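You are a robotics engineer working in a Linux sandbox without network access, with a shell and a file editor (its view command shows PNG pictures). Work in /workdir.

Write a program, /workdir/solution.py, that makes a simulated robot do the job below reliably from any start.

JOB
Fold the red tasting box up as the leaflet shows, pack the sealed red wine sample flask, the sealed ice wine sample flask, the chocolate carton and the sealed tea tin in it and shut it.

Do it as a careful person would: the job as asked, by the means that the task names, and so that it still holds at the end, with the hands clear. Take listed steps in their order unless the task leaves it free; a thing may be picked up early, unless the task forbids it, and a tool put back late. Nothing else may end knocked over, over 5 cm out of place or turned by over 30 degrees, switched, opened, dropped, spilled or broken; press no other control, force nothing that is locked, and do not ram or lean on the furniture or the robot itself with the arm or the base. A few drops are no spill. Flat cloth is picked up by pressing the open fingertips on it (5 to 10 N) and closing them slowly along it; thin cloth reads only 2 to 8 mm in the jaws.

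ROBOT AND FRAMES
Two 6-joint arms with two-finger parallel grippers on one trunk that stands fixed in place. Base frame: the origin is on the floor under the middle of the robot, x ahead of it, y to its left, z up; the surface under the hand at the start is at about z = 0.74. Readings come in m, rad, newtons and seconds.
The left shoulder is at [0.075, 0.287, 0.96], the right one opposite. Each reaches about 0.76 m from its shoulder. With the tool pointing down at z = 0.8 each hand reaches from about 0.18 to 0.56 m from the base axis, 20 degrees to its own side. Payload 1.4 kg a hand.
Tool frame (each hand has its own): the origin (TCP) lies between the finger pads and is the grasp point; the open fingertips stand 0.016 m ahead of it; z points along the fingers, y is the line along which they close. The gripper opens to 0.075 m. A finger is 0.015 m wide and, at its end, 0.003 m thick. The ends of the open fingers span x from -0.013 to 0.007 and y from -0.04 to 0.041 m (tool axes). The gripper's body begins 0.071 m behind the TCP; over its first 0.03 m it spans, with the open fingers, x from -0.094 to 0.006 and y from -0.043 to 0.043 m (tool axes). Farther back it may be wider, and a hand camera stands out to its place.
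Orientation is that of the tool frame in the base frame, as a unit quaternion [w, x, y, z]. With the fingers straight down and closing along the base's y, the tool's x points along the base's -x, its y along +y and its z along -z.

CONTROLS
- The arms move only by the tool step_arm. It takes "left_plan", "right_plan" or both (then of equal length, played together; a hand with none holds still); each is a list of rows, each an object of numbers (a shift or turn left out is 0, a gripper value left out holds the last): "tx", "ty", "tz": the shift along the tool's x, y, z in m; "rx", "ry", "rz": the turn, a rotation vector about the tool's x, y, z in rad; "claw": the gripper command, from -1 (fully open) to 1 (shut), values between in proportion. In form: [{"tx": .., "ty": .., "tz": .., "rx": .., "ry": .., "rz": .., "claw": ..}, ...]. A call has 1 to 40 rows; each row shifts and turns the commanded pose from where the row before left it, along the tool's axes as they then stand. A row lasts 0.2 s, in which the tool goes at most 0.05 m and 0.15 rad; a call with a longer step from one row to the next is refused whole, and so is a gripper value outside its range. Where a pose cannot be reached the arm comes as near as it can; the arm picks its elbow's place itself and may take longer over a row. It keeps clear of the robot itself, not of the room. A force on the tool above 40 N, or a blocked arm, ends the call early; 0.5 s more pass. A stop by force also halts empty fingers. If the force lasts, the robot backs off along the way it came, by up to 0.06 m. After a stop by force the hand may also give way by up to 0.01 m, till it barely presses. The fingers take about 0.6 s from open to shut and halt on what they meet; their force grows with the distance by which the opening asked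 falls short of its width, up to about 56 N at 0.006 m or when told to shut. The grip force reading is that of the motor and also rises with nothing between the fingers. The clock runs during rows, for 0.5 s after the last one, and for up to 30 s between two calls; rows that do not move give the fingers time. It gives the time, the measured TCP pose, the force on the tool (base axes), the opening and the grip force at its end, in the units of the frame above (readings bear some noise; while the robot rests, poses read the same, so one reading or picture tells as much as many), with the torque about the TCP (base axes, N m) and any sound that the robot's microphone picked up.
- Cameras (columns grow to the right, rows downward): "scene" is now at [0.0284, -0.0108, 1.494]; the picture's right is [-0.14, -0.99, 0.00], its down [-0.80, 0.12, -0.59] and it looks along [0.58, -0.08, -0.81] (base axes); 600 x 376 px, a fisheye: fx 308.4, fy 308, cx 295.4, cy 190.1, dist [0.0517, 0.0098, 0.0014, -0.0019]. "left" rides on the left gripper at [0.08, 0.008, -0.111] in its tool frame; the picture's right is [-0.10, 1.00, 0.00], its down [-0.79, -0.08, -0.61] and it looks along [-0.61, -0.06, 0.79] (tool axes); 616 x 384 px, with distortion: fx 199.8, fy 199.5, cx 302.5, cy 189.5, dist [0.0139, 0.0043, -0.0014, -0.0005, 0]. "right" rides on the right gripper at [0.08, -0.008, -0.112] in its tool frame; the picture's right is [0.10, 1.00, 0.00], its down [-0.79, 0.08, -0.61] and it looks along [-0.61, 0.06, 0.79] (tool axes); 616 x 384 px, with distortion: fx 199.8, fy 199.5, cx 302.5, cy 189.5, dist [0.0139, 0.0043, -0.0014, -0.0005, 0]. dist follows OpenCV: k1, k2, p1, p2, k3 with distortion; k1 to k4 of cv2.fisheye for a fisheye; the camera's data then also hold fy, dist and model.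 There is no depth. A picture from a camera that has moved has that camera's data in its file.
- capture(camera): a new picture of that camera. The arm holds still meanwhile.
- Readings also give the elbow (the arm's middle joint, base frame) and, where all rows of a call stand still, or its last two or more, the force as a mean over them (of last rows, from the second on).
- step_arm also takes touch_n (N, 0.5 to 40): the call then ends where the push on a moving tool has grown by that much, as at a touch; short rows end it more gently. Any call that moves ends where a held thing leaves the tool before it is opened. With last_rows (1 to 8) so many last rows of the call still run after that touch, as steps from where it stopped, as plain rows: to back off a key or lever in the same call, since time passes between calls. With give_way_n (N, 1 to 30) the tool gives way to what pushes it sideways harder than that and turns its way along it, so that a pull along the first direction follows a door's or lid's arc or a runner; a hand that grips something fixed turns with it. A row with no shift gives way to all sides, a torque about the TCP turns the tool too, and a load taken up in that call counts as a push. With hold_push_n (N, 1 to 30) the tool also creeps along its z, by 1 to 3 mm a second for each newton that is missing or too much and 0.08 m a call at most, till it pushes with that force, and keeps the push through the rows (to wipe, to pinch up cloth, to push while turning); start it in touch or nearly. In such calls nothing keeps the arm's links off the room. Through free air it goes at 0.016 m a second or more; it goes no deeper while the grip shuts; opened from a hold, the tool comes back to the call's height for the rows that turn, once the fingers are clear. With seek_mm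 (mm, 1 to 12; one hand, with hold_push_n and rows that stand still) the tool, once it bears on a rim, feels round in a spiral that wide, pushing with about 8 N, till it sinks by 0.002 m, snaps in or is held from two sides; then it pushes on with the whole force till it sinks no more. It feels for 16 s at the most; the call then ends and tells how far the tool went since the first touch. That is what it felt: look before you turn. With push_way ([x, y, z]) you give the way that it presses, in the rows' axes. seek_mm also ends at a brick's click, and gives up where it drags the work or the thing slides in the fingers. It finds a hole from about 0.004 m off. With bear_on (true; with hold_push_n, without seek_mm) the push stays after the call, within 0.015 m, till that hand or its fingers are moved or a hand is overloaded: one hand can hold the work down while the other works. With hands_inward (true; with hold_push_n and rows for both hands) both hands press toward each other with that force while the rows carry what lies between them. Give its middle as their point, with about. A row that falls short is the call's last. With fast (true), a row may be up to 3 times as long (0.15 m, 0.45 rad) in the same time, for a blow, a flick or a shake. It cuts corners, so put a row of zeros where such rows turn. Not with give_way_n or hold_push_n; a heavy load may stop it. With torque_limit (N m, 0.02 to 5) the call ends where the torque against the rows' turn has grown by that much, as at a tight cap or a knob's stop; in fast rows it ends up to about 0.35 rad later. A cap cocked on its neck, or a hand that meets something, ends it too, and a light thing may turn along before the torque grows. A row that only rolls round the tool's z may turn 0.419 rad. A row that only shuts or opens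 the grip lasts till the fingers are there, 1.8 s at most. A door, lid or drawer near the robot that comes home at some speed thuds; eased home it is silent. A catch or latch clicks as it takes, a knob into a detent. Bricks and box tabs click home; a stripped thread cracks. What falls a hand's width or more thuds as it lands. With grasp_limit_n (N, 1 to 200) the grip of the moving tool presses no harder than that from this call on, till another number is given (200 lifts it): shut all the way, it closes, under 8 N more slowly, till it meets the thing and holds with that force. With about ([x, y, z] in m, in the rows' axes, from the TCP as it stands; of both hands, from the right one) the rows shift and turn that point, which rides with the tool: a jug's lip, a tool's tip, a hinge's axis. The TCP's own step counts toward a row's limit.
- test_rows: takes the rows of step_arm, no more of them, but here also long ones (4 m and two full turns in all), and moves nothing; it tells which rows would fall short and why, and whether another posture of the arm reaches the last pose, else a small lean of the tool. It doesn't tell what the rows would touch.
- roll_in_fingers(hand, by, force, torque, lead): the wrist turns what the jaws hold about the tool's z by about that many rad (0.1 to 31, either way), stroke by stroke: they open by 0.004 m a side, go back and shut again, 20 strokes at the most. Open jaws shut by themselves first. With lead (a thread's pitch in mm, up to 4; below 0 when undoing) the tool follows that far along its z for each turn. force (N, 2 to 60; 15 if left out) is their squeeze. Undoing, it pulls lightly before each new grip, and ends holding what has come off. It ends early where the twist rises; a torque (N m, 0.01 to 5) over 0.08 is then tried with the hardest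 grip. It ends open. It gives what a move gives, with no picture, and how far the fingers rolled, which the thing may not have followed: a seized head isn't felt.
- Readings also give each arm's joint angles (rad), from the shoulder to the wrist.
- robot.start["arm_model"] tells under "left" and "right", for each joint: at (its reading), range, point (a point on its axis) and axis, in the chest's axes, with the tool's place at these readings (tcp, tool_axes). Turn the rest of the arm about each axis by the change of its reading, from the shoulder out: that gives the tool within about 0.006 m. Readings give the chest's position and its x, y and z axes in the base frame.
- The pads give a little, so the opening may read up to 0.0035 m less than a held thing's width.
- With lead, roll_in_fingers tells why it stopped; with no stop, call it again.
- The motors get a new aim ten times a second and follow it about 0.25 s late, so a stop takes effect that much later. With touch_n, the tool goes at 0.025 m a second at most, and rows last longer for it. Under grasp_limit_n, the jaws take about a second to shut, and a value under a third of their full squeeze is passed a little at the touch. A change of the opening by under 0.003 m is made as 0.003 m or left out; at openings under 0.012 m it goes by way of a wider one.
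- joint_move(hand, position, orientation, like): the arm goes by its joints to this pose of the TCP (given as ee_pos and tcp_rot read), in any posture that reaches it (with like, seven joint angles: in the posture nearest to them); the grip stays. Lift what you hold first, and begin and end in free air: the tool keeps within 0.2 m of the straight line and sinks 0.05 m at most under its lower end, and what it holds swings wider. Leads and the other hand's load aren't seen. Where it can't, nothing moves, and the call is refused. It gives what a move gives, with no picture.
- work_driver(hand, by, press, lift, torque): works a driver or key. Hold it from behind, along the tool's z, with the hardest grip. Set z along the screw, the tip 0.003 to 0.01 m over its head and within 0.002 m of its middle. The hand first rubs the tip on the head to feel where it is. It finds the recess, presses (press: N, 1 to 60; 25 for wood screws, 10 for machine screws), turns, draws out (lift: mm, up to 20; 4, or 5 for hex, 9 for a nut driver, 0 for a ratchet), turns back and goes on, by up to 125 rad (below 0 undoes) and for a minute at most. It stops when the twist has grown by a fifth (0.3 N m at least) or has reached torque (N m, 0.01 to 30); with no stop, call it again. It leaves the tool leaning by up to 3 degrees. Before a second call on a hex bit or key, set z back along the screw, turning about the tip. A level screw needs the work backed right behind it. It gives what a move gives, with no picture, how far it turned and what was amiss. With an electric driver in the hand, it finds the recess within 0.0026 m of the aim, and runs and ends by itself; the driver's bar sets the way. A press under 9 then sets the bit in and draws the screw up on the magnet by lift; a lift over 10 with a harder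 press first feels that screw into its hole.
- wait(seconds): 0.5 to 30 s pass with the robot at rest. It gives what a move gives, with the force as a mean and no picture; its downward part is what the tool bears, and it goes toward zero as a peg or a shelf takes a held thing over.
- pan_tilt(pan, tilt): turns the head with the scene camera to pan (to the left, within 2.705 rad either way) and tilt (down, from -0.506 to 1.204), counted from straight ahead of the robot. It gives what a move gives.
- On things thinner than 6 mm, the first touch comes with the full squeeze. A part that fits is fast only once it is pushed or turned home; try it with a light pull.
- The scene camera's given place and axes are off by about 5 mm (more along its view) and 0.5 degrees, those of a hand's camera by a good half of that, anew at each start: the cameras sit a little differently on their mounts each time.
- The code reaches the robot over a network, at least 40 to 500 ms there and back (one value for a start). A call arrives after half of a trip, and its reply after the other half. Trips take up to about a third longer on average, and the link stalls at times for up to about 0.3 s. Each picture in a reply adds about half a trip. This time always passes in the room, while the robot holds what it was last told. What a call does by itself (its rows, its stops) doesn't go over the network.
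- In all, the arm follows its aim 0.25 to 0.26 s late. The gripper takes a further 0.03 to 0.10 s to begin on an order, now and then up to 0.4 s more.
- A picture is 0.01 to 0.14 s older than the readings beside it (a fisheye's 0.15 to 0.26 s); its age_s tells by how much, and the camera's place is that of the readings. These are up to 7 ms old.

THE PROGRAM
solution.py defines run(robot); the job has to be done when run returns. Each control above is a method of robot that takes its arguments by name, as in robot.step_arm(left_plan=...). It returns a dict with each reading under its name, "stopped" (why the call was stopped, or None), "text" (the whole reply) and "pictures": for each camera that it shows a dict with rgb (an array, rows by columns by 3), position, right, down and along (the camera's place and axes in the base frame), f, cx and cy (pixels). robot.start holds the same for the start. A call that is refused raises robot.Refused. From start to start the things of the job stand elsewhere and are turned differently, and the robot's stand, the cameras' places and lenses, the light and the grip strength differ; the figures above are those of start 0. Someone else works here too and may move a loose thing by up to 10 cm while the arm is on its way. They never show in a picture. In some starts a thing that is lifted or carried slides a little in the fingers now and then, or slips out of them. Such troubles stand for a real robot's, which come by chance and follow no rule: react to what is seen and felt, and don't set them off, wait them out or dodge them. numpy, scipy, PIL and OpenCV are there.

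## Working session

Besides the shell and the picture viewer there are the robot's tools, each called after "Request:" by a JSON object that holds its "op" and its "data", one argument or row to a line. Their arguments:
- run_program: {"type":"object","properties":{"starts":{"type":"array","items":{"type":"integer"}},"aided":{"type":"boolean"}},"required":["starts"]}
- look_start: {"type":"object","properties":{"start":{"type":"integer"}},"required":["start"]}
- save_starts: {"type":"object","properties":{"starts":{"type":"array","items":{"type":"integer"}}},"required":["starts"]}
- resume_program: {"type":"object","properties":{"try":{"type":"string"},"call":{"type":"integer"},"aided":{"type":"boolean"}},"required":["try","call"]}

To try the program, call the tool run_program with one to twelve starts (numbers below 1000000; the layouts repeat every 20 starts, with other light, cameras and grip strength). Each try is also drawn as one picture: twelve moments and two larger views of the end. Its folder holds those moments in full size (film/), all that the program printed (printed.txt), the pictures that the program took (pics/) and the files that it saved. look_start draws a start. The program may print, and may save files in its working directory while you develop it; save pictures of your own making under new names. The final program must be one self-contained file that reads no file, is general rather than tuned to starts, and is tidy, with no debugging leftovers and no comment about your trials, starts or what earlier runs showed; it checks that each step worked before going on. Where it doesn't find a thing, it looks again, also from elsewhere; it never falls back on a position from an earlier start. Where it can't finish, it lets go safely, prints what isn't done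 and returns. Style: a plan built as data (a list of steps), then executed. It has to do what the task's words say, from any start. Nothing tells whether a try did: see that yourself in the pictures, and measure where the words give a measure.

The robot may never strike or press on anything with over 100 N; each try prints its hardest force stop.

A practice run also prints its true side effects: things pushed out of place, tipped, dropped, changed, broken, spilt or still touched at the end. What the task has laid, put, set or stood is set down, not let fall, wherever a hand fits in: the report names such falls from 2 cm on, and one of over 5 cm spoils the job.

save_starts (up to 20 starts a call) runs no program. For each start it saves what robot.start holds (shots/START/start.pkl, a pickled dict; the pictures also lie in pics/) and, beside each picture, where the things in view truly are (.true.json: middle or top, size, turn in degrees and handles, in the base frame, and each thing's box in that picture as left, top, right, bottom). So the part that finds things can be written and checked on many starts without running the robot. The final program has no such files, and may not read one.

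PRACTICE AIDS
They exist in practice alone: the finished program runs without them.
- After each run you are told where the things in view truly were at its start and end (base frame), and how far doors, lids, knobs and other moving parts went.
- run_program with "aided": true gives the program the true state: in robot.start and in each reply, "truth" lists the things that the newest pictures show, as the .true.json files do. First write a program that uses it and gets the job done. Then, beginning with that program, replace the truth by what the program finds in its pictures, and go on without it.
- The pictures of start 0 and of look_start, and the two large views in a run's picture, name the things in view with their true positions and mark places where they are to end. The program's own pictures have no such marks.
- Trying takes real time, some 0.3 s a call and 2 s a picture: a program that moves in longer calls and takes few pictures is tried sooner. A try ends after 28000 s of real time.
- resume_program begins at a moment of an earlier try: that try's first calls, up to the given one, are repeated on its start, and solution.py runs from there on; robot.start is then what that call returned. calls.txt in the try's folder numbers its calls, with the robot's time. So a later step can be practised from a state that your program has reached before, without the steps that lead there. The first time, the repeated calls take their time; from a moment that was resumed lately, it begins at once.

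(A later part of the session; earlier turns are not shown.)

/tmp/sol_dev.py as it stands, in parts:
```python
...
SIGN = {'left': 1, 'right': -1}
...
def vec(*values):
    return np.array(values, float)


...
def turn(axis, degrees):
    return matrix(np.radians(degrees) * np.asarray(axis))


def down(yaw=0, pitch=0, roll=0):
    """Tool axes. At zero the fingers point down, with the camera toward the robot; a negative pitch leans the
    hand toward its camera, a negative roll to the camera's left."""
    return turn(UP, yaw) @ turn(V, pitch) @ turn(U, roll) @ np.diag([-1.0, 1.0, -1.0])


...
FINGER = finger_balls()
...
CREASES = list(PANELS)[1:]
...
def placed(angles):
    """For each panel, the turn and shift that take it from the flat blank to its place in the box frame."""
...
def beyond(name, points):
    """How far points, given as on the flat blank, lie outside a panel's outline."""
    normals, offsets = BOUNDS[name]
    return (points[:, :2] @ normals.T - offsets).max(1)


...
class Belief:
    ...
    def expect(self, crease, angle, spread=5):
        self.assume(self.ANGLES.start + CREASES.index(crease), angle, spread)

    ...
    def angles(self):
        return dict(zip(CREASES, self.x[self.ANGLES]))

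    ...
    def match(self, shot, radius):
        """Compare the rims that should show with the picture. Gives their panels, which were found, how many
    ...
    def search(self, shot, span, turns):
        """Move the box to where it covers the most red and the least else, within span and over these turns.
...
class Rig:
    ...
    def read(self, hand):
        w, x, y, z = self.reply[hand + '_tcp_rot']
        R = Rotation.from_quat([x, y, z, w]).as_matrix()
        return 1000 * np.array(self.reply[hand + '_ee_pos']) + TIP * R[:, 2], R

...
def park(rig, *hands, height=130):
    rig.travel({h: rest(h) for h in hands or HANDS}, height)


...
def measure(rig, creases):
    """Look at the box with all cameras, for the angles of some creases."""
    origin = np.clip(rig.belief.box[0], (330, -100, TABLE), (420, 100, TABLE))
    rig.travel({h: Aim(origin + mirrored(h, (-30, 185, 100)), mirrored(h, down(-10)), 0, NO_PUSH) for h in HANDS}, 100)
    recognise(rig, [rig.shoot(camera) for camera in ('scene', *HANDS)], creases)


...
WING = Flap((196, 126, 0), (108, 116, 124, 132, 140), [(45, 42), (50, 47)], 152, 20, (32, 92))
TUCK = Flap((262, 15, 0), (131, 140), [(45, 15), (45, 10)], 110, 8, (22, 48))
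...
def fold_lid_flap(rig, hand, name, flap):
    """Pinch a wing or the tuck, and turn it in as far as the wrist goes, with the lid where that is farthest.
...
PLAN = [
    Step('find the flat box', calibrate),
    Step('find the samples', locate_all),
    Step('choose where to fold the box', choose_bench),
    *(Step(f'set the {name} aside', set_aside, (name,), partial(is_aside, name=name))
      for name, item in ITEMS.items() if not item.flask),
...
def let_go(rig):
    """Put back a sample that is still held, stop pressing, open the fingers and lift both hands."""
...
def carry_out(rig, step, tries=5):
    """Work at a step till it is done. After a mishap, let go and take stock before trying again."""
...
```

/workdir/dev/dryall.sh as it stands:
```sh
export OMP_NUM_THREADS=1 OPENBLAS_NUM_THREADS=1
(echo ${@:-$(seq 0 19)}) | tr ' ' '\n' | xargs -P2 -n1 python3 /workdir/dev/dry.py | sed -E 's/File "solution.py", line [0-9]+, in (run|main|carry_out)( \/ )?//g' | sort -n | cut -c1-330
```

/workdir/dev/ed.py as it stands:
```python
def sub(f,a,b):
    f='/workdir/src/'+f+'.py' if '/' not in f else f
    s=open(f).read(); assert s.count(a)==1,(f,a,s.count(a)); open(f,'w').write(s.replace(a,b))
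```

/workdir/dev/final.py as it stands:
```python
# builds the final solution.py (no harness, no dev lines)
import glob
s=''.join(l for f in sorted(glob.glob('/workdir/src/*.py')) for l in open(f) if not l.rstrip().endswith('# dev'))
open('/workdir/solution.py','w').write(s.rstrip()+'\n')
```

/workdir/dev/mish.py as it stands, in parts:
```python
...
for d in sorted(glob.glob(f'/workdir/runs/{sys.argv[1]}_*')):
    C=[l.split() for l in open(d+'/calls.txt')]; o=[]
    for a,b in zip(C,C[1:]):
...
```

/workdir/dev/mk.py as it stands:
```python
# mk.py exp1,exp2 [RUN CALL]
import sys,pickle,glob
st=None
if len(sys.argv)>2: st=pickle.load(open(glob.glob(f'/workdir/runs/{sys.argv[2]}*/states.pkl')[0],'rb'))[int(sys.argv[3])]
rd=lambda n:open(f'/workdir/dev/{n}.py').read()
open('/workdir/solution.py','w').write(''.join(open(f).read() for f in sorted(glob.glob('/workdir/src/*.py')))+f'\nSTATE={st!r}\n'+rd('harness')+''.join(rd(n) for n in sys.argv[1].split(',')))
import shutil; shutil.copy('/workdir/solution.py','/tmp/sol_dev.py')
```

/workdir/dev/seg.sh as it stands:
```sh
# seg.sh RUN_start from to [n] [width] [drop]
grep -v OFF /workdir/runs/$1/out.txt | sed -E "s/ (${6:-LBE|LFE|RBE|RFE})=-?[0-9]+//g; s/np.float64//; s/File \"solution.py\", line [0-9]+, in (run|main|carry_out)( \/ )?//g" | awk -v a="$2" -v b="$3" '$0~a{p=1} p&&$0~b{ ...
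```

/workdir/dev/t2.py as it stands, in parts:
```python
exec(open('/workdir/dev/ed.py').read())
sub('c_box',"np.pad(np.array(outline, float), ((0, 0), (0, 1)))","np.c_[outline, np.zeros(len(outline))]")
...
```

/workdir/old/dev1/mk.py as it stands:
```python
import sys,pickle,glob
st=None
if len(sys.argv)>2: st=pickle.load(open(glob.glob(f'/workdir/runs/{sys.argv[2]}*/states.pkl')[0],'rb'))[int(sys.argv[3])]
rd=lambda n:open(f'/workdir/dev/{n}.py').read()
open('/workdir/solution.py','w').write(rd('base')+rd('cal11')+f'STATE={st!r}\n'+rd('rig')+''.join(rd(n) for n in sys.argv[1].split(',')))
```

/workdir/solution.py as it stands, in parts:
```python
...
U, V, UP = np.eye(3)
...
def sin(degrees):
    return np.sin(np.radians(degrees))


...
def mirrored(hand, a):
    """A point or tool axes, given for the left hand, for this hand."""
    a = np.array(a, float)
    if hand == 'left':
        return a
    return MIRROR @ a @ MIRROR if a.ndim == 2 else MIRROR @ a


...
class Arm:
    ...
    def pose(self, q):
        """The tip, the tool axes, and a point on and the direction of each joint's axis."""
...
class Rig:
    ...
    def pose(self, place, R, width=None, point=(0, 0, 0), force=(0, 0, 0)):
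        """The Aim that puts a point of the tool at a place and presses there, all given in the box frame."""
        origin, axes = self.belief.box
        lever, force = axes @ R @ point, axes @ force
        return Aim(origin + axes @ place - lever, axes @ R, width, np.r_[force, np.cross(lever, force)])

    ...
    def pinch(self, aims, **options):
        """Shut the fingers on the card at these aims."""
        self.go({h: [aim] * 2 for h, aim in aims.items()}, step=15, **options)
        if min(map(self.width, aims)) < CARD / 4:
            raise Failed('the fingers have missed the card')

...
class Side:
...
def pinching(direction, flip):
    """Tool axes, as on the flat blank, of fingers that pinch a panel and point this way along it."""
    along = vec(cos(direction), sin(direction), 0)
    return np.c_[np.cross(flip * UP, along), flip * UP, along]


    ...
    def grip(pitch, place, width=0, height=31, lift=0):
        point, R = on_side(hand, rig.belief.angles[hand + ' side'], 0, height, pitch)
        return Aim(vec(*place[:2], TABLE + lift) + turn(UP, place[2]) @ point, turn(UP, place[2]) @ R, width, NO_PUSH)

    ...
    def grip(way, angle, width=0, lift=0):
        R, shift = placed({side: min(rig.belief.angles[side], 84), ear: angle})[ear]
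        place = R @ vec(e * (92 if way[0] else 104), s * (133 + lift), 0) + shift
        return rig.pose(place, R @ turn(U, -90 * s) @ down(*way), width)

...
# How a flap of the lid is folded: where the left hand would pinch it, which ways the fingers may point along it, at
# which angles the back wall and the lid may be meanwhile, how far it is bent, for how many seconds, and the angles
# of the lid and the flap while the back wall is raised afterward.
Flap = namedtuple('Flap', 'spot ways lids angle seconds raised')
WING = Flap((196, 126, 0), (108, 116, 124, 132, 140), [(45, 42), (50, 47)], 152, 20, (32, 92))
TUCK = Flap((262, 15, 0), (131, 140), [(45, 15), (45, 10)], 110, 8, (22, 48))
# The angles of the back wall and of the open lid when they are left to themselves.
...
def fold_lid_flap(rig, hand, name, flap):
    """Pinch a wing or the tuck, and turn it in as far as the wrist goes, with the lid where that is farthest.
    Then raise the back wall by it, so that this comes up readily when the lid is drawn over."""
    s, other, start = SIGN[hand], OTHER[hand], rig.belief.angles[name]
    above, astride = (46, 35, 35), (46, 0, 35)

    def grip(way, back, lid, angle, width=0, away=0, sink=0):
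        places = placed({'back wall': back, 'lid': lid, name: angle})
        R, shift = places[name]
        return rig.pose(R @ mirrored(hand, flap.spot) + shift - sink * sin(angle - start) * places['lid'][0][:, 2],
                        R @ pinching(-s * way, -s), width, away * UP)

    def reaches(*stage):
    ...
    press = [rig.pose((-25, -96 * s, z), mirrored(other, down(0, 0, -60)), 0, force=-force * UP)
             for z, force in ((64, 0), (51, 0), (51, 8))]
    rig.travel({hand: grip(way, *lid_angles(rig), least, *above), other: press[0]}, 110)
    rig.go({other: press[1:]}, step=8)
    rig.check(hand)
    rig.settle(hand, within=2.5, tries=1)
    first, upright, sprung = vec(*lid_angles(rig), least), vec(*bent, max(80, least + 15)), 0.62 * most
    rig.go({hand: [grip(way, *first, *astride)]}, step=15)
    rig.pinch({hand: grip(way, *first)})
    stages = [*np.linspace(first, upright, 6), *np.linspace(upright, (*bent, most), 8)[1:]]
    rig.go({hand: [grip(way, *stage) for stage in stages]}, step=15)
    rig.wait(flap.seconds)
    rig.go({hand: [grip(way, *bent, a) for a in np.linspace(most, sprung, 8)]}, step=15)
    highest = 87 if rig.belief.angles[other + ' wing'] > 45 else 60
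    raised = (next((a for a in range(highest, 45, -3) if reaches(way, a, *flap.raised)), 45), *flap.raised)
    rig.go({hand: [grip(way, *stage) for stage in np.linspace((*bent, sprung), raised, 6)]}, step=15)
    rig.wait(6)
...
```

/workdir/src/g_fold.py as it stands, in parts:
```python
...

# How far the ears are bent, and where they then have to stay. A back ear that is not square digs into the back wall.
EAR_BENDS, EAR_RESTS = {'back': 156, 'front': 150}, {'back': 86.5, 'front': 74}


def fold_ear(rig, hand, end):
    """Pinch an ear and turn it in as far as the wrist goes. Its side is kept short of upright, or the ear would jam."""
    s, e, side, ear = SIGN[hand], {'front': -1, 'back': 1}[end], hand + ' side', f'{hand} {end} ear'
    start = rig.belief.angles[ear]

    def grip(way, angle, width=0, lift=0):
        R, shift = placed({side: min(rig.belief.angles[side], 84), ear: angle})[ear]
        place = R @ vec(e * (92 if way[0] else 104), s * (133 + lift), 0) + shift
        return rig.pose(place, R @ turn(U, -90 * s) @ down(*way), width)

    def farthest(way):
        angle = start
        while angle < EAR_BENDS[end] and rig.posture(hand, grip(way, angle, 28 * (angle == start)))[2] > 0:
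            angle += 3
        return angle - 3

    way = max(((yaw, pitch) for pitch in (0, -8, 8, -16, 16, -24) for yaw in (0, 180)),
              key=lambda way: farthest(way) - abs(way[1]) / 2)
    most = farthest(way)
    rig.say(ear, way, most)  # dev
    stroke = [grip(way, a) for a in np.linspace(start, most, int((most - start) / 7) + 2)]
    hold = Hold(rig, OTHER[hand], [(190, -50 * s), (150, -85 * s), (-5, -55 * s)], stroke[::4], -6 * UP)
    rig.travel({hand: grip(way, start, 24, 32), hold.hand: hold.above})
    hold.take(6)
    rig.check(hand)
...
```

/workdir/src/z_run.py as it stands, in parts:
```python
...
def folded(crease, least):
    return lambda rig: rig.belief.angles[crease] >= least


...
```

```bash
cd /workdir; cat > /tmp/te.py <<'EOF'
exec(open('/workdir/dev/lib.py').read())
s,side=-1,'right side'
for e,ear in ((1,'right back ear'),(-1,'right front ear')):
  for yaw,u in ((0,104),(180,92),(180,104),(180,106)):
    o=[]
    for angle in (90,110,124,140,150,155):
        pl=placed({side:84,ear:angle}); R,sh=pl[ear]; p=R@vec(e*u,s*133,0)+sh; T=R@turn(U,-90*s)@down(yaw,0)
        f=FINGER+[0,.8,0,0]; B=np.vstack([f,f*[1,-1,1,1]]); c=B[:,:3]@T.T+p
        fl=(c-pl[side][1])@pl[side][0]; o.append(round((np.hypot(np.maximum(beyond(side,fl),0),fl[:,2])-B[:,3]).min(),1))
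    print(ear,yaw,u,o)
EOF
python3 /tmp/te.py | sed 's/np.float64//g'; grep -h "^right front ear\|^left front ear" runs/051_start6[05]/out.txt
```

```text
right back ear 0 104 [(35.5), (31.3), (25.8), (17.2), (11.0), (7.7)]
right back ear 180 92 [(2.6), (0.4), (-1.5), (-3.9), (-3.4), (-3.6)]
right back ear 180 104 [(9.7), (7.2), (5.2), (3.3), (0.6), (-1.1)]
right back ear 180 106 [(11.3), (8.7), (6.3), (3.8), (1.6), (-0.2)]
right front ear 0 104 [(9.7), (7.2), (5.2), (3.3), (0.6), (-1.1)]
right front ear 180 92 [(23.5), (20.0), (15.8), (9.6), (5.0), (2.7)]
right front ear 180 104 [(35.5), (31.3), (25.8), (17.2), (11.0), (7.7)]
right front ear 180 106 [(37.5), (33.2), (27.4), (18.4), (12.0), (8.6)]
left front ear (0, 0) 68.99034299103728
left front ear (180, 0) 149.5081477696015
right front ear (0, 8) 110.6131345921024
right front ear (180, 0) 147.54826451043232
left front ear (0, 0) 80.78966270891272
left front ear (180, 0) 147.21009934447332
right front ear (0, 0) 83.76373645421363
right front ear (180, 0) 149.14472368550932
```

```bash
cd /workdir; python3 - <<'EOF'
exec(open('/workdir/dev/ed.py').read())
sub('g_fold','''# How far the ears are bent, and where they then have to stay. A back ear that is not square digs into the back wall.
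EAR_BENDS, EAR_RESTS = {'back': 156, 'front': 150}, {'back': 86.5, 'front': 74}
''','''# For the ears at each end: the u at which they are pinched, by the hand's yaw, and the least angle at which they have
# to stay. A back ear that is not square would dig into the back wall.
EAR_GRIPS = {'back': {0: 104, 180: 110}, 'front': {0: -104, 180: -92}}
EAR_RESTS = {'back': 86.5, 'front': 74}
''')
sub('g_fold',"while angle < EAR_BENDS[end] and","while angle < 152 and")
sub('g_fold',"s, e, side, ear = SIGN[hand], {'front': -1, 'back': 1}[end], hand + ' side', f'{hand} {end} ear'","s, side, ear = SIGN[hand], hand + ' side', f'{hand} {end} ear'")
sub('g_fold',"vec(e * (92 if way[0] else 104), s * (133 + lift), 0)","vec(EAR_GRIPS[end][way[0]], s * (133 + lift), 0)")
sub('g_fold',"for yaw in (0, 180)),","for yaw in EAR_GRIPS[end]),")
EOF
python3 dev/mk.py e9; timeout 560 sh dev/dryall.sh 0 13 25 31; for n in 0 13 25 31; do echo $n $(grep -E "^(left|right) (back|front) ear" /tmp/dry/$n/out.txt | sed -E 's/(l|r)[a-z]+ (b|f)[a-z]+ ear/\1\2/; s/\.[0-9]+//' | tr -d ' '); done
```

```text
0  sim s 724
13  sim s 684
25  sim s 741
31 #124   sim s 206
0 lb(0,-8)150 lf(0,0)63 lf(180,0)150 rb(0,0)132 rb(180,0)151 rf(0,8)111 rf(180,0)151
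13 lb(0,0)150 lf(0,0)72 lf(180,0)149 rb(0,0)144 rb(180,0)149 rf(0,8)93 rf(180,0)149
25 lb(0,0)150 lf(0,0)75 lf(180,0)151 rb(0,0)147 rb(0,0)148 rb(0,8)151 rf(0,0)81 rf(180,0)151
31 lb(0,0)147 lb(0,0)148 lb(0,0)148 lb(0,0)146
```

Request:
{"op": "run_program", "data": {
  "starts": [80,93,83,82],
  "aided": true
}}

```text
start 80: the program ran to its end; ended at 1053 s after 457 calls; force stops 0; side effects: none; picture: runs/056_start80/film.png
truly, at the start (base frame, m): red tasting box middle [0.298, -0.033, 0.741], turned -76.0 degrees; sealed red wine sample flask middle [0.347, 0.212, 0.75], turned -92.0 degrees; red tasting box inside top [0.299, -0.033, 0.742], turned -76.0 degrees; sealed ice wine sample flask middle [0.459, 0.225, 0.75], turned -176.0 degrees; chocolate carton middle [0.3, -0.279, 0.75], turned -158.0 degrees; sealed tea tin middle [0.535, -0.22, 0.751], turned 14.0 degrees; red tasting box right side middle [0.329, -0.162, 0.741], turned to 0.0 degrees (shut 90.0, open 0.0); red tasting box right back ear middle [0.416, -0.14, 0.741], turned to 0.0 degrees (shut 90.0, open 0.0); red tasting box right front ear middle [0.24, -0.183, 0.741], turned to -0.0 degrees (shut 90.0, open 0.0); red tasting box left side middle [0.267, 0.095, 0.741], turned to 0.0 degrees (shut 90.0, open 0.0); red tasting box right lid wing middle [0.502, -0.11, 0.741], turned to 0.0 degrees (shut 90.0, open 0.0); red tasting box back wall middle [0.386, -0.012, 0.741], turned to -0.0 degrees (shut 90.0, open 0.0); red tasting box left front ear middle [0.178, 0.073, 0.741], turned to -0.0 degrees (shut 90.0, open 0.0); red tasting box left back ear middle [0.354, 0.116, 0.741], turned to 0.0 degrees (shut 90.0, open 0.0); red tasting box front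 wall middle [0.209, -0.055, 0.741], turned to -0.0 degrees (shut 90.0, open 0.0); red tasting box wall top middle [0.182, -0.061, 0.741], turned to -0.0 degrees (shut 90.0, open 0.0)
truly, at the end (base frame, m): red tasting box left side middle [0.327, 0.108, 0.767], turned to 89.4 degrees (shut 90.0, open 0.0); red tasting box right side middle [0.326, -0.105, 0.767], turned to 89.4 degrees (shut 90.0, open 0.0); red tasting box left lid wing middle [0.328, 0.104, 0.77], turned to 90.7 degrees (shut 90.0, open 0.0); red tasting box right lid wing middle [0.327, -0.101, 0.77], turned to 91.1 degrees (shut 90.0, open 0.0); red tasting box left front ear middle [0.264, 0.078, 0.767], turned to 89.6 degrees (shut 90.0, open 0.0); red tasting box right front ear middle [0.264, -0.075, 0.767], turned to 89.6 degrees (shut 90.0, open 0.0); red tasting box lid middle [0.33, 0.001, 0.79], turned to 93.0 degrees (shut 90.0, open 0.0); red tasting box wall top middle [0.264, 0.001, 0.793], turned to 92.8 degrees (shut 90.0, open 0.0); red tasting box inner wall middle [0.267, 0.001, 0.767], turned to 86.4 degrees (shut 90.0, open 0.0); red tasting box lid flap middle [0.269, 0.001, 0.765], turned to 87.2 degrees (shut 90.0, open 0.0); red tasting box front wall middle [0.261, 0.002, 0.767], turned to 89.5 degrees (shut 90.0, open 0.0); red tasting box back wall middle [0.391, 0.001, 0.767], turned to 89.8 degrees (shut 90.0, open 0.0)
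truly, parts that move: red tasting box right side turns from 90 (shut) to 0 (open) degrees: 0 at the start, 0 to 139.2 on the way, 89.4 at the end; red tasting box right back ear turns from 90 (shut) to 0 (open) degrees: 0 at the start, -3.3 to 150.2 on the way, 89.6 at the end; red tasting box right front ear turns from 90 (shut) to 0 (open) degrees: -0 at the start, -3.4 to 148.7 on the way, 89.6 at the end; red tasting box left side turns from 90 (shut) to 0 (open) degrees: 0 at the start, 0 to 140.1 on the way, 89.4 at the end; red tasting box right lid wing turns from 90 (shut) to 0 (open) degrees: 0 at the start, 0 to 152.2 on the way, 91.1 at the end; red tasting box back wall turns from 90 (shut) to 0 (open) degrees: -0 at the start, -3.2 to 90.5 on the way, 89.8 at the end; red tasting box left front ear turns from 90 (shut) to 0 (open) degrees: -0 at the start, -5 to 151.1 on the way, 89.6 at the end; red tasting box left back ear turns from 90 (shut) to 0 (open) degrees: 0 at the start, -4.9 to 149.8 on the way, 89.6 at the end

start 93: the program ran to its end; ended at 990 s after 420 calls; force stops 0; side effects: none; picture: runs/056_start93/film.png
truly, at the start (base frame, m): red tasting box middle [0.441, -0.067, 0.741], turned -57.0 degrees; sealed red wine sample flask middle [0.291, 0.151, 0.75], turned -84.0 degrees; red tasting box inside top [0.442, -0.066, 0.742], turned -57.0 degrees; sealed ice wine sample flask middle [0.463, 0.182, 0.75], turned -120.0 degrees; chocolate carton middle [0.388, -0.386, 0.75], turned -143.0 degrees; sealed tea tin middle [0.483, -0.329, 0.751], turned 63.0 degrees; red tasting box left side middle [0.37, 0.044, 0.741], turned to 0.0 degrees (shut 90.0, open 0.0); red tasting box left front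 ear middle [0.293, -0.005, 0.741], turned to -0.0 degrees (shut 90.0, open 0.0); red tasting box left back ear middle [0.446, 0.093, 0.741], turned to 0.0 degrees (shut 90.0, open 0.0); red tasting box inner wall middle [0.318, -0.146, 0.741], turned to -0.0 degrees (shut 90.0, open 0.0); red tasting box wall top middle [0.341, -0.131, 0.741], turned to -0.0 degrees (shut 90.0, open 0.0); red tasting box front wall middle [0.365, -0.116, 0.741], turned to -0.0 degrees (shut 90.0, open 0.0); red tasting box left lid wing middle [0.528, 0.134, 0.741], turned to 0.0 degrees (shut 90.0, open 0.0); red tasting box back wall middle [0.518, -0.018, 0.741], turned to -0.0 degrees (shut 90.0, open 0.0); red tasting box right front ear middle [0.436, -0.227, 0.741], turned to -0.0 degrees (shut 90.0, open 0.0); red tasting box lid middle [0.591, 0.029, 0.741], turned to -0.0 degrees (shut 90.0, open 0.0)
truly, at the end (base frame, m): red tasting box left side middle [0.323, 0.1, 0.767], turned to 89.7 degrees (shut 90.0, open 0.0); red tasting box left lid wing middle [0.326, 0.097, 0.771], turned to 89.4 degrees (shut 90.0, open 0.0); red tasting box right side middle [0.327, -0.112, 0.767], turned to 89.7 degrees (shut 90.0, open 0.0); red tasting box right lid wing middle [0.33, -0.108, 0.771], turned to 89.9 degrees (shut 90.0, open 0.0); red tasting box right front ear middle [0.264, -0.084, 0.767], turned to 89.6 degrees (shut 90.0, open 0.0); red tasting box left front ear middle [0.261, 0.07, 0.767], turned to 89.6 degrees (shut 90.0, open 0.0); red tasting box lid middle [0.331, -0.006, 0.791], turned to 94.5 degrees (shut 90.0, open 0.0); red tasting box wall top middle [0.262, -0.007, 0.793], turned to 96.4 degrees (shut 90.0, open 0.0); red tasting box lid flap middle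 [0.269, -0.007, 0.766], turned to 85.4 degrees (shut 90.0, open 0.0); red tasting box inner wall middle [0.265, -0.007, 0.767], turned to 82.8 degrees (shut 90.0, open 0.0); red tasting box front wall middle [0.26, -0.007, 0.767], turned to 89.5 degrees (shut 90.0, open 0.0); red tasting box back wall middle [0.391, -0.005, 0.767], turned to 87.8 degrees (shut 90.0, open 0.0)
truly, parts that move: red tasting box left side turns from 90 (shut) to 0 (open) degrees: 0 at the start, 0 to 140.7 on the way, 89.7 at the end; red tasting box left front ear turns from 90 (shut) to 0 (open) degrees: -0 at the start, -6.1 to 150.9 on the way, 89.6 at the end; red tasting box left back ear turns from 90 (shut) to 0 (open) degrees: 0 at the start, -6.1 to 150.1 on the way, 89.5 at the end; red tasting box inner wall turns from 90 (shut) to 0 (open) degrees: -0 at the start, -0 to 103.9 on the way, 82.8 at the end; red tasting box wall top turns from 90 (shut) to 0 (open) degrees: -0 at the start, -0 to 102 on the way, 96.4 at the end; red tasting box front wall turns from 90 (shut) to 0 (open) degrees: -0 at the start, -0 to 90.4 on the way, 89.5 at the end; red tasting box left lid wing turns from 90 (shut) to 0 (open) degrees: 0 at the start, 0 to 149.6 on the way, 89.4 at the end; red tasting box back wall turns from 90 (shut) to 0 (open) degrees: -0 at the start, -2 to 90.5 on the way, 87.8 at the end

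start 83: the program ran to its end; ended at 966 s after 451 calls; force stops 0; side effects: none; picture: runs/056_start83/film.png
truly, at the start (base frame, m): red tasting box middle [0.403, -0.071, 0.741], turned -90.0 degrees; sealed red wine sample flask middle [0.303, 0.128, 0.75], turned -93.0 degrees; red tasting box inside top [0.404, -0.071, 0.742], turned -90.0 degrees; sealed ice wine sample flask middle [0.475, 0.111, 0.75], turned -92.0 degrees; chocolate carton middle [0.332, -0.296, 0.75], turned -80.0 degrees; sealed tea tin middle [0.489, -0.336, 0.751], turned 147.0 degrees; red tasting box right front ear middle [0.312, -0.203, 0.741], turned to -0.0 degrees (shut 90.0, open 0.0); red tasting box right side middle [0.403, -0.203, 0.741], turned to 0.0 degrees (shut 90.0, open 0.0); red tasting box front wall middle [0.312, -0.071, 0.741], turned to -0.0 degrees (shut 90.0, open 0.0); red tasting box wall top middle [0.284, -0.072, 0.741], turned to -0.0 degrees (shut 90.0, open 0.0); red tasting box inner wall middle [0.256, -0.072, 0.741], turned to -0.0 degrees (shut 90.0, open 0.0); red tasting box right back ear middle [0.493, -0.203, 0.741], turned to 0.0 degrees (shut 90.0, open 0.0); red tasting box back wall middle [0.494, -0.071, 0.741], turned to -0.0 degrees (shut 90.0, open 0.0); red tasting box right lid wing middle [0.584, -0.193, 0.741], turned to 0.0 degrees (shut 90.0, open 0.0); red tasting box left front ear middle [0.311, 0.06, 0.741], turned to -0.0 degrees (shut 90.0, open 0.0); red tasting box left side middle [0.403, 0.061, 0.741], turned to 0.0 degrees (shut 90.0, open 0.0)
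truly, at the end (base frame, m): red tasting box left lid wing middle [0.325, 0.097, 0.771], turned to 89.6 degrees (shut 90.0, open 0.0); red tasting box left side middle [0.324, 0.1, 0.767], turned to 89.3 degrees (shut 90.0, open 0.0); red tasting box right lid wing middle [0.326, -0.108, 0.771], turned to 90.4 degrees (shut 90.0, open 0.0); red tasting box right side middle [0.326, -0.112, 0.767], turned to 89.3 degrees (shut 90.0, open 0.0); red tasting box left front ear middle [0.262, 0.071, 0.767], turned to 89.6 degrees (shut 90.0, open 0.0); red tasting box right front ear middle [0.263, -0.083, 0.767], turned to 89.6 degrees (shut 90.0, open 0.0); red tasting box lid middle [0.329, -0.006, 0.791], turned to 91.7 degrees (shut 90.0, open 0.0); red tasting box wall top middle [0.262, -0.006, 0.793], turned to 90.3 degrees (shut 90.0, open 0.0); red tasting box lid flap middle [0.268, -0.006, 0.767], turned to 88.5 degrees (shut 90.0, open 0.0); red tasting box front wall middle [0.26, -0.006, 0.767], turned to 89.5 degrees (shut 90.0, open 0.0); red tasting box back wall middle [0.39, -0.006, 0.767], turned to 90.0 degrees (shut 90.0, open 0.0)
truly, parts that move: red tasting box right front ear turns from 90 (shut) to 0 (open) degrees: -0 at the start, -5.6 to 147.5 on the way, 89.6 at the end; red tasting box right side turns from 90 (shut) to 0 (open) degrees: 0 at the start, 0 to 140.4 on the way, 89.3 at the end; red tasting box front wall turns from 90 (shut) to 0 (open) degrees: -0 at the start, -0 to 90.1 on the way, 89.5 at the end; red tasting box wall top turns from 90 (shut) to 0 (open) degrees: -0 at the start, -0 to 100.2 on the way, 90.3 at the end; red tasting box inner wall turns from 90 (shut) to 0 (open) degrees: -0 at the start, -0 to 107.2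 on the way, 88.9 at the end; red tasting box right back ear turns from 90 (shut) to 0 (open) degrees: 0 at the start, -5.5 to 149.8 on the way, 89.6 at the end; red tasting box back wall turns from 90 (shut) to 0 (open) degrees: -0 at the start, -1.7 to 90.5 on the way, 90 at the end; red tasting box right lid wing turns from 90 (shut) to 0 (open) degrees: 0 at the start, 0 to 151.1 on the way, 90.4 at the end

start 82: the program ran to its end; ended at 862 s after 405 calls; force stops 0; side effects: none; picture: runs/056_start82/film.png
truly, at the start (base frame, m): red tasting box middle [0.442, -0.083, 0.741], turned -101.0 degrees; sealed red wine sample flask middle [0.314, 0.188, 0.75], turned -87.0 degrees; red tasting box inside top [0.443, -0.084, 0.742], turned -101.0 degrees; sealed ice wine sample flask middle [0.504, 0.173, 0.75], turned -106.0 degrees; chocolate carton middle [0.282, -0.258, 0.75], turned -32.0 degrees; sealed tea tin middle [0.434, -0.36, 0.751], turned 26.0 degrees; red tasting box left front ear middle [0.377, 0.063, 0.741], turned to -0.0 degrees (shut 90.0, open 0.0); red tasting box inner wall middle [0.298, -0.055, 0.741], turned to -0.0 degrees (shut 90.0, open 0.0); red tasting box wall top middle [0.325, -0.061, 0.741], turned to -0.0 degrees (shut 90.0, open 0.0); red tasting box left side middle [0.467, 0.046, 0.741], turned to 0.0 degrees (shut 90.0, open 0.0); red tasting box front wall middle [0.353, -0.066, 0.741], turned to -0.0 degrees (shut 90.0, open 0.0); red tasting box right front ear middle [0.327, -0.195, 0.741], turned to -0.0 degrees (shut 90.0, open 0.0); red tasting box right side middle [0.417, -0.213, 0.741], turned to 0.0 degrees (shut 90.0, open 0.0); red tasting box left back ear middle [0.555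, 0.029, 0.741], turned to 0.0 degrees (shut 90.0, open 0.0); red tasting box right back ear middle [0.505, -0.23, 0.741], turned to 0.0 degrees (shut 90.0, open 0.0); red tasting box back wall middle [0.531, -0.101, 0.741], turned to -0.0 degrees (shut 90.0, open 0.0)
truly, at the end (base frame, m): red tasting box right side middle [0.325, -0.114, 0.767], turned to 89.4 degrees (shut 90.0, open 0.0); red tasting box right lid wing middle [0.327, -0.111, 0.771], turned to 89.9 degrees (shut 90.0, open 0.0); red tasting box left side middle [0.338, 0.098, 0.767], turned to 89.4 degrees (shut 90.0, open 0.0); red tasting box left lid wing middle [0.339, 0.094, 0.771], turned to 89.9 degrees (shut 90.0, open 0.0); red tasting box left front ear middle [0.274, 0.072, 0.767], turned to 89.6 degrees (shut 90.0, open 0.0); red tasting box right front ear middle [0.265, -0.081, 0.767], turned to 89.6 degrees (shut 90.0, open 0.0); red tasting box wall top middle [0.269, -0.004, 0.793], turned to 92.6 degrees (shut 90.0, open 0.0); red tasting box lid middle [0.335, -0.008, 0.79], turned to 92.8 degrees (shut 90.0, open 0.0); red tasting box inner wall middle [0.272, -0.005, 0.767], turned to 86.7 degrees (shut 90.0, open 0.0); red tasting box lid flap middle [0.275, -0.005, 0.766], turned to 87.3 degrees (shut 90.0, open 0.0); red tasting box front wall middle [0.267, -0.004, 0.767], turned to 89.5 degrees (shut 90.0, open 0.0); red tasting box back wall middle [0.396, -0.012, 0.767], turned to 89.7 degrees (shut 90.0, open 0.0)
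truly, parts that move: red tasting box left front ear turns from 90 (shut) to 0 (open) degrees: -0 at the start, -4.3 to 150.5 on the way, 89.6 at the end; red tasting box inner wall turns from 90 (shut) to 0 (open) degrees: -0 at the start, -0 to 106.2 on the way, 86.7 at the end; red tasting box wall top turns from 90 (shut) to 0 (open) degrees: -0 at the start, -0 to 102.8 on the way, 92.6 at the end; red tasting box left side turns from 90 (shut) to 0 (open) degrees: 0 at the start, 0 to 139.7 on the way, 89.4 at the end; red tasting box front wall turns from 90 (shut) to 0 (open) degrees: -0 at the start, -0 to 90.5 on the way, 89.5 at the end; red tasting box right front ear turns from 90 (shut) to 0 (open) degrees: -0 at the start, -3 to 148.4 on the way, 89.6 at the end; red tasting box right side turns from 90 (shut) to 0 (open) degrees: 0 at the start, 0 to 138.9 on the way, 89.4 at the end; red tasting box left back ear turns from 90 (shut) to 0 (open) degrees: 0 at the start, -4.3 to 150 on the way, 89.6 at the end
```

```bash
cd /workdir; python3 dev/final.py; cat > dev/ears.py <<'EOF'
import re,glob,sys
for d in sorted(glob.glob(f'/workdir/runs/{sys.argv[1]}_*')):
    L=open(d+'/out.txt').read().splitlines(); o=[d.split('_')[-1]]
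    for l in L:
        m=re.match(r'(left|right) back ear \((.*?)\) ([\d.]+)',l)
        if m: o.append(f'{m[1][0]}({m[2].replace(" ","")}){float(m[3]):.0f}')
        m=re.search(r'\[(left|right) back ear\] t=\d+ est (.*?)\| true (.*)',l)
        if m:
            k=m[1][0].upper()+'BE'; g=lambda s:(re.search(k+r'=(\d+)',s) or [0,'?'])[1]
            o.append(f'->{g(m[2])}/{g(m[3])}')
        m=re.search(r'\[(front wall|back wall|lid,tuck|drawn|END)\] t=\d+ est (.*?)\| true (.*)',l)
        if m: o.append('\n   '+m[1]+': '+' / '.join(' '.join(re.findall(r'\b(?:BW|WT|L|T|LS|RS)=-?\d+',x)) for x in (m[2],m[3])))
        if 'MISHAP' in l: o.append('\n   '+l[:150])
    print(*o)
EOF
python3 dev/ears.py 056; grep -A14 "fold the tuck" runs/056_start93/out.txt | sed -E 's/ (FW|IW|LBE|LFE|LS|RBE|RFE|RS|WT|LW)=[0-9]+//g' | cut -c1-150
```

```text
start80 l(0,-16)150 ->89/88 r(0,8)138 ->81/80 r(180,0)150 ->90/89 
   front wall: LS=82 RS=72 / LS=83 RS=80 
   back wall: BW=33 LS=91 RS=91 WT=91 / BW=33 LS=92 RS=91 WT=93 
   #335 MISHAP a move was cut short (stopped in row 6 (right hand): the held thing left the tool; the commanded pose is now the measured one) 
   lid,tuck: BW=38 L=23 LS=91 RS=91 T=64 WT=86 / LS=91 RS=91 WT=93 
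   drawn: BW=91 L=48 LS=91 RS=91 T=64 WT=86 / BW=90 L=48 LS=89 RS=89 T=63 WT=93 
   END: BW=90 L=89 LS=91 RS=91 T=84 WT=85 / BW=90 L=93 LS=89 RS=89 T=87 WT=93
start82 l(0,0)150 ->89/88 r(0,0)147 ->87/86 
   front wall: LS=82 RS=82 / LS=83 RS=82 
   back wall: BW=35 LS=90 RS=91 WT=90 / BW=36 LS=92 RS=92 WT=93 
   lid,tuck: BW=42 L=19 LS=90 RS=91 T=64 WT=85 / LS=91 RS=91 WT=93 
   drawn: BW=92 L=45 LS=90 RS=91 T=64 WT=84 / BW=90 L=46 LS=89 T=63 WT=93 
   END: BW=91 L=88 LS=90 RS=91 T=80 WT=85 / BW=90 L=93 LS=89 RS=89 T=87 WT=93
start83 l(0,-8)150 ->89/88 r(0,0)138 ->81/80 r(180,0)150 ->90/89 
   front wall: LS=84 RS=83 / LS=83 RS=83 
   back wall: BW=35 LS=90 RS=90 WT=90 / BW=36 LS=92 RS=92 WT=90 
   #272 MISHAP a move was cut short (stopped in row 5 (left hand): the held thing left the tool; the commanded pose is now the measured one) 
   lid,tuck: BW=40 L=20 LS=91 RS=90 T=65 WT=84 / BW=40 LS=91 RS=90 WT=90 
   drawn: BW=92 L=46 LS=91 RS=90 T=65 WT=83 / BW=90 L=47 LS=89 T=64 WT=90 
   END: BW=91 L=89 LS=91 RS=90 T=83 WT=83 / BW=90 L=92 LS=89 RS=89 T=88 WT=90
start93 l(0,0)150 ->89/88 r(0,0)144 ->85/84 r(180,0)151 ->91/90 
   front wall: LS=83 RS=83 / LS=83 RS=84 
   back wall: BW=36 LS=91 RS=91 WT=90 / BW=36 LS=92 RS=92 WT=96 
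   #224 MISHAP a move was cut short (stopped in row 9 (left hand): the held thing left the tool; the commanded pose is now the measured one) 
   #370 MISHAP the right hand cannot reach [167. -35. 172.] 
   lid,tuck: BW=41 L=24 LS=91 RS=91 WT=86 / LS=90 RS=90 WT=96 
   lid,tuck: BW=40 L=26 LS=91 RS=91 T=-6 WT=86 / BW=42 LS=90 RS=90 WT=96 
   lid,tuck: BW=37 L=27 LS=91 RS=91 T=62 WT=85 / LS=90 RS=90 WT=96 
   drawn: BW=91 L=49 LS=91 RS=91 T=62 WT=84 / BW=90 L=50 LS=90 RS=90 T=62 WT=96 
   END: BW=89 L=91 LS=91 RS=91 T=80 WT=83 / BW=88 L=94 LS=90 RS=90 T=85 WT=96
== #366 fold the tuck in 
tuck 131 (45, 15) 110.0 20
#368 fold_lid_flap l -27,97,52 e -2,1,1 F 0,2,10 w0 | BW=40 L=24 RW=90 T=-8 B339,-5,741,-1,0
#370 fold_lid_flap r 163,-55,194 e 0,0,11 F -3,0,-1 w46 | BW=42 L=24 RW=90 T=-7 B339,-5,741,-1,0
#370 MISHAP the right hand cannot reach [167. -35. 172.]
#371 let_go l -37,84,62 e 0,-3,10 F 0,-1,2 w14 r 161,-56,196 e -2,-1,2 F -5,0,-1 w60 | BW=42 L=24 RW=90 T=-7 B339,-5,741,-1,0
#374 pinned l -41,87,84 e -4,0,-1 F 0,0,1 w14 r 162,-55,202 e -1,0,8 F -1,1,-1 w60 | BW=42 L=24 RW=90 T=-7 B339,-5,741,-1,0
OFF inner wall 98 83
OFF wall top 86 96
#376 [lid,tuck] t=856 est BW=41 L=24 RW=87 B342,-2,0 | true RW=90 B339,-5,741,-1,0
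#380 REVISED T -2->12
OFF inner wall 98 83
OFF wall top 86 96
#380 [lid,tuck] t=861 est BW=40 L=26 RW=87 T=-6 B341,-2,0 | true BW=42 RW=90 B339,-5,741,-1,0
== #380 fold the tuck in 1
tuck 131 (45, 15) 110.0 19
#382 fold_lid_flap l -28,96,52 e -3,0,1 F -1,1,10 w0 | BW=42 L=24 RW=90 T=-7 B339,-5,741,-1,0
#385 fold_lid_flap r 167,-16,164 e -1,-1,1 F 2,0,1 w46 | BW=42 L=24 RW=90 T=-7 B339,-5,741,-1,0
#386 pinch r 153,-17,162 e -2,-2,-7 F -6,-2,0 w1 | BW=32 L=36 RW=90 T=16 B339,-5,741,-1,0
#387 fold_lid_flap r 139,-17,143 e 0,-2,-3 F 0,0,1 w1 | BW=33 L=30 RW=90 T=105 B339,-5,741,-1,0
#389 fold_lid_flap r 147,-18,156 e -1,-3,-5 F -2,-2,0 w1 | BW=36 L=26 RW=90 T=66 B339,-5,741,-1,0
#390 fold_lid_flap r 7,-17,176 e 0,-2,-1 F 1,1,2 w1 | BW=78 L=33 RW=90 T=45 B339,-5,741,0,0
#392 fold_lid_flap r 139,-18,160 e -2,-3,-2 F -3,-2,0 w1 | BW=39 L=26 RW=90 T=68 B339,-5,741,-1,0
#393 fold_lid_flap r 120,-49,180 e -1,0,-4 F -2,0,-1 w24 | BW=39 L=25 RW=90 T=62 B339,-5,741,-1,0
OFF inner wall 100 83
OFF wall top 85 96
#397 [lid,tuck] t=918 est BW=37 L=27 RW=88 T=62 B341,-1,0 | true RW=90 B338,-4,741,0,0
== #397 spread the sides 
#400 spread_sides l -24,92,76 e -4,1,-4 F 0,1,-1 w0 r -24,-93,75 e -4,-2,-5 F 0,0,1 w0 | BW=39 RW=90 B339,-4,741,0,0
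```

```bash
cd /workdir; python3 - <<'EOF'
import glob
for d in sorted(glob.glob('/workdir/runs/05[26]_*')):
    C=[l.split() for l in open(d+'/calls.txt')]; T=[float(c[1]) for c in C]
    for i in range(1,len(C)):
        if C[i][3]=='wait' and 8<T[i]-T[i-1]<9.5: print(d[-11:],*[f'{T[k]-T[k-1]:.1f}' for k in range(i-7,i+7)])
exec(open('/workdir/dev/ed.py').read())
sub('z_run','''    return lambda rig: rig.belief.angles[crease] >= least
''','''    """The test that a crease stays at some angle. It asks a degree less after each further try."""
    return lambda rig: rig.belief.angles[crease] >= least - rig.attempt
''')
EOF
cat > dev/e10.py <<'EOF'
def main(g):
    for i in range(3): carry_out(g,PLAN[i],1)
    b=g.belief
    for back,lid in ((20,25),(25,30),(30,35),(35,35),(56,29)):
      for hand,name,flap,now in (('right','tuck',TUCK,62),('right','right wing',WING,80)):
        for c in CREASES: b.expect(c,90,1)
        b.expect('back wall',back); b.expect('lid',lid); b.expect('tuck',62); b.expect(name,now); b.x[60:63]=343,0,0
        try: fold_lid_flap(g,hand,name,flap); measure(g,['lid']); print(back,lid,name,'ok')
        except Failed as e: print(back,lid,name,e); let_go(g); park(g)
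EOF
python3 dev/mk.py e10; python3 dev/final.py; python3 dev/dry.py 33; grep -E "^(tuck|right wing)" /tmp/dry/33/out.txt
```

```text
052_start81 9.0 2.1 0.3 1.7 1.5 1.3 4.5 8.9 2.7 3.1 6.9 3.1 2.3 6.1
052_start82 8.4 2.0 0.1 1.3 1.2 1.0 4.2 8.6 2.2 2.8 6.6 2.8 2.0 5.8
052_start83 8.7 1.8 0.0 1.2 1.2 1.0 4.2 8.6 2.2 2.8 6.5 2.8 2.0 5.8
052_start84 9.0 1.9 0.3 1.3 1.3 1.6 4.4 8.6 2.3 3.9 6.7 2.9 2.1 5.8
052_start89 0.2 8.7 1.9 0.1 1.7 1.0 4.3 8.6 2.2 4.0 6.8 2.8 2.0 5.8
052_start90 8.8 1.9 0.1 1.3 1.2 1.6 4.2 8.6 2.3 3.9 6.6 2.9 2.0 5.9
052_start92 9.0 1.9 0.2 1.3 1.5 1.1 4.3 8.7 2.5 3.0 6.7 2.9 2.2 5.9
052_start93 13.2 1.9 0.2 1.5 1.3 1.4 4.3 8.7 2.3 2.9 6.7 2.9 2.1 5.9
052_start95 0.2 9.0 1.8 0.1 1.7 1.5 4.3 8.6 2.3 2.9 6.6 2.9 2.0 5.8
052_start97 0.2 9.1 2.0 0.1 1.8 1.1 4.4 8.6 2.3 3.0 6.6 3.0 2.0 5.9
052_start99 0.2 9.1 1.9 0.2 1.8 1.6 4.3 8.7 2.3 3.0 6.7 2.9 2.6 5.9
056_start80 0.3 10.4 1.9 0.3 2.0 1.7 4.5 8.7 2.4 4.0 6.7 3.1 2.1 6.3
056_start82 0.2 10.1 1.8 0.1 1.7 1.0 4.3 8.6 2.2 2.9 6.5 2.9 2.0 6.2
056_start83 9.9 1.8 0.0 1.3 1.2 1.0 4.2 8.6 2.2 2.8 6.6 2.8 2.2 6.1
056_start93 13.7 1.9 0.1 1.5 1.3 1.6 4.3 8.7 2.6 3.0 6.6 3.0 2.1 6.1
20 25 tuck ok
20 25 right wing ok
25 30 tuck ok
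25 30 right wing ok
30 35 tuck ok
30 35 right wing ok
35 35 tuck ok
35 35 right wing ok
56 29 tuck ok
56 29 right wing ok
33  sim s 482
tuck 131 (45, 15) 110.0 62
right wing 132 (45, 42) 150.0 80
tuck 131 (45, 15) 110.0 62
right wing 140 (45, 42) 152.0 80
tuck 131 (45, 15) 110.0 62
right wing 140 (45, 42) 152.0 80
tuck 131 (45, 15) 110.0 62
right wing 140 (45, 42) 152.0 80
tuck 131 (45, 15) 110.0 62
right wing 140 (45, 42) 152.0 80
```

```bash
cd /workdir; python3 - <<'EOF'
exec(open('/workdir/dev/ed.py').read())
sub('h_lid','''# which angles the back wall and the lid may be meanwhile, how far it is bent, for how many seconds, and the angles
# of the lid and the flap while the back wall is raised afterward.
Flap = namedtuple('Flap', 'spot ways lids angle seconds raised')''','''# which angles the back wall and the lid may be meanwhile, how far it is bent, for how many seconds, the angles of
# the lid and the flap while the back wall is raised afterward, and by how much the lid is pulled to keep it straight.
Flap = namedtuple('Flap', 'spot ways lids angle seconds raised pull')''')
sub('h_lid',"152, 20, (32, 92))","152, 20, (32, 92), 0)")
sub('h_lid',"110, 8, (22, 48))","110, 8, (22, 48), 3)")
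sub('h_lid',"above, astride = (46, 35, 35), (46, 0, 35)","above, astride, shut = (46, 35, 35, 0), (46, 0, 35, 0), (0, 0, 0, 0)")
sub('h_lid','''away=0, sink=0):
        places = placed({'back wall': back, 'lid': lid, name: angle})
        R, shift = places[name]
        return rig.pose(R @ mirrored(hand, flap.spot) + shift - sink * sin(angle - start) * places['lid'][0][:, 2],
                        R @ pinching(-s * way, -s), width, away * UP)
''','''away=0, sink=0, pull=flap.pull):
        places = placed({'back wall': back, 'lid': lid, name: angle})
        R, shift = places[name]
        shift = shift + places['lid'][0] @ vec(pull, 0, -sink * sin(angle - start))
        return rig.pose(R @ mirrored(hand, flap.spot) + shift, R @ pinching(-s * way, -s), width, away * UP)
''')
sub('h_lid',"rig.pinch({hand: grip(way, *first)})","rig.pinch({hand: grip(way, *first, *shut)})")
EOF
python3 dev/mk.py e9; python3 dev/final.py; timeout 570 sh dev/dryall.sh 31 25 33 40 42 47 55 58; for n in 31 25 33 40 42 47 55 58; do echo $n $(grep -E "^tuck" /tmp/dry/$n/out.txt); done; awk 'length>120' solution.py
```

```text
25  sim s 718
31  sim s 711
33  sim s 685
40  sim s 726
42  sim s 696
47  sim s 687
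55  sim s 693
58  sim s 685
31 tuck 131 (45, 15) 110.0 20
25 tuck 131 (45, 15) 110.0 15
33 tuck 131 (45, 15) 110.0 15
40 tuck 131 (45, 10) 110.0 15
42 tuck 131 (45, 15) 110.0 15
47 tuck 131 (45, 10) 110.0 15
55 tuck 131 (45, 15) 110.0 15
58 tuck 131 (45, 15) 110.0 15
```

```bash
cd /workdir; python3 dev/final.py; grep -c "# dev" solution.py; python3 -m pyflakes solution.py 2>&1 | head -3; python3 -c "import ast;ast.parse(open('solution.py').read())"; cp solution.py dev/final_057.py
```

```text
0
python3.13: No module named pyflakes
```

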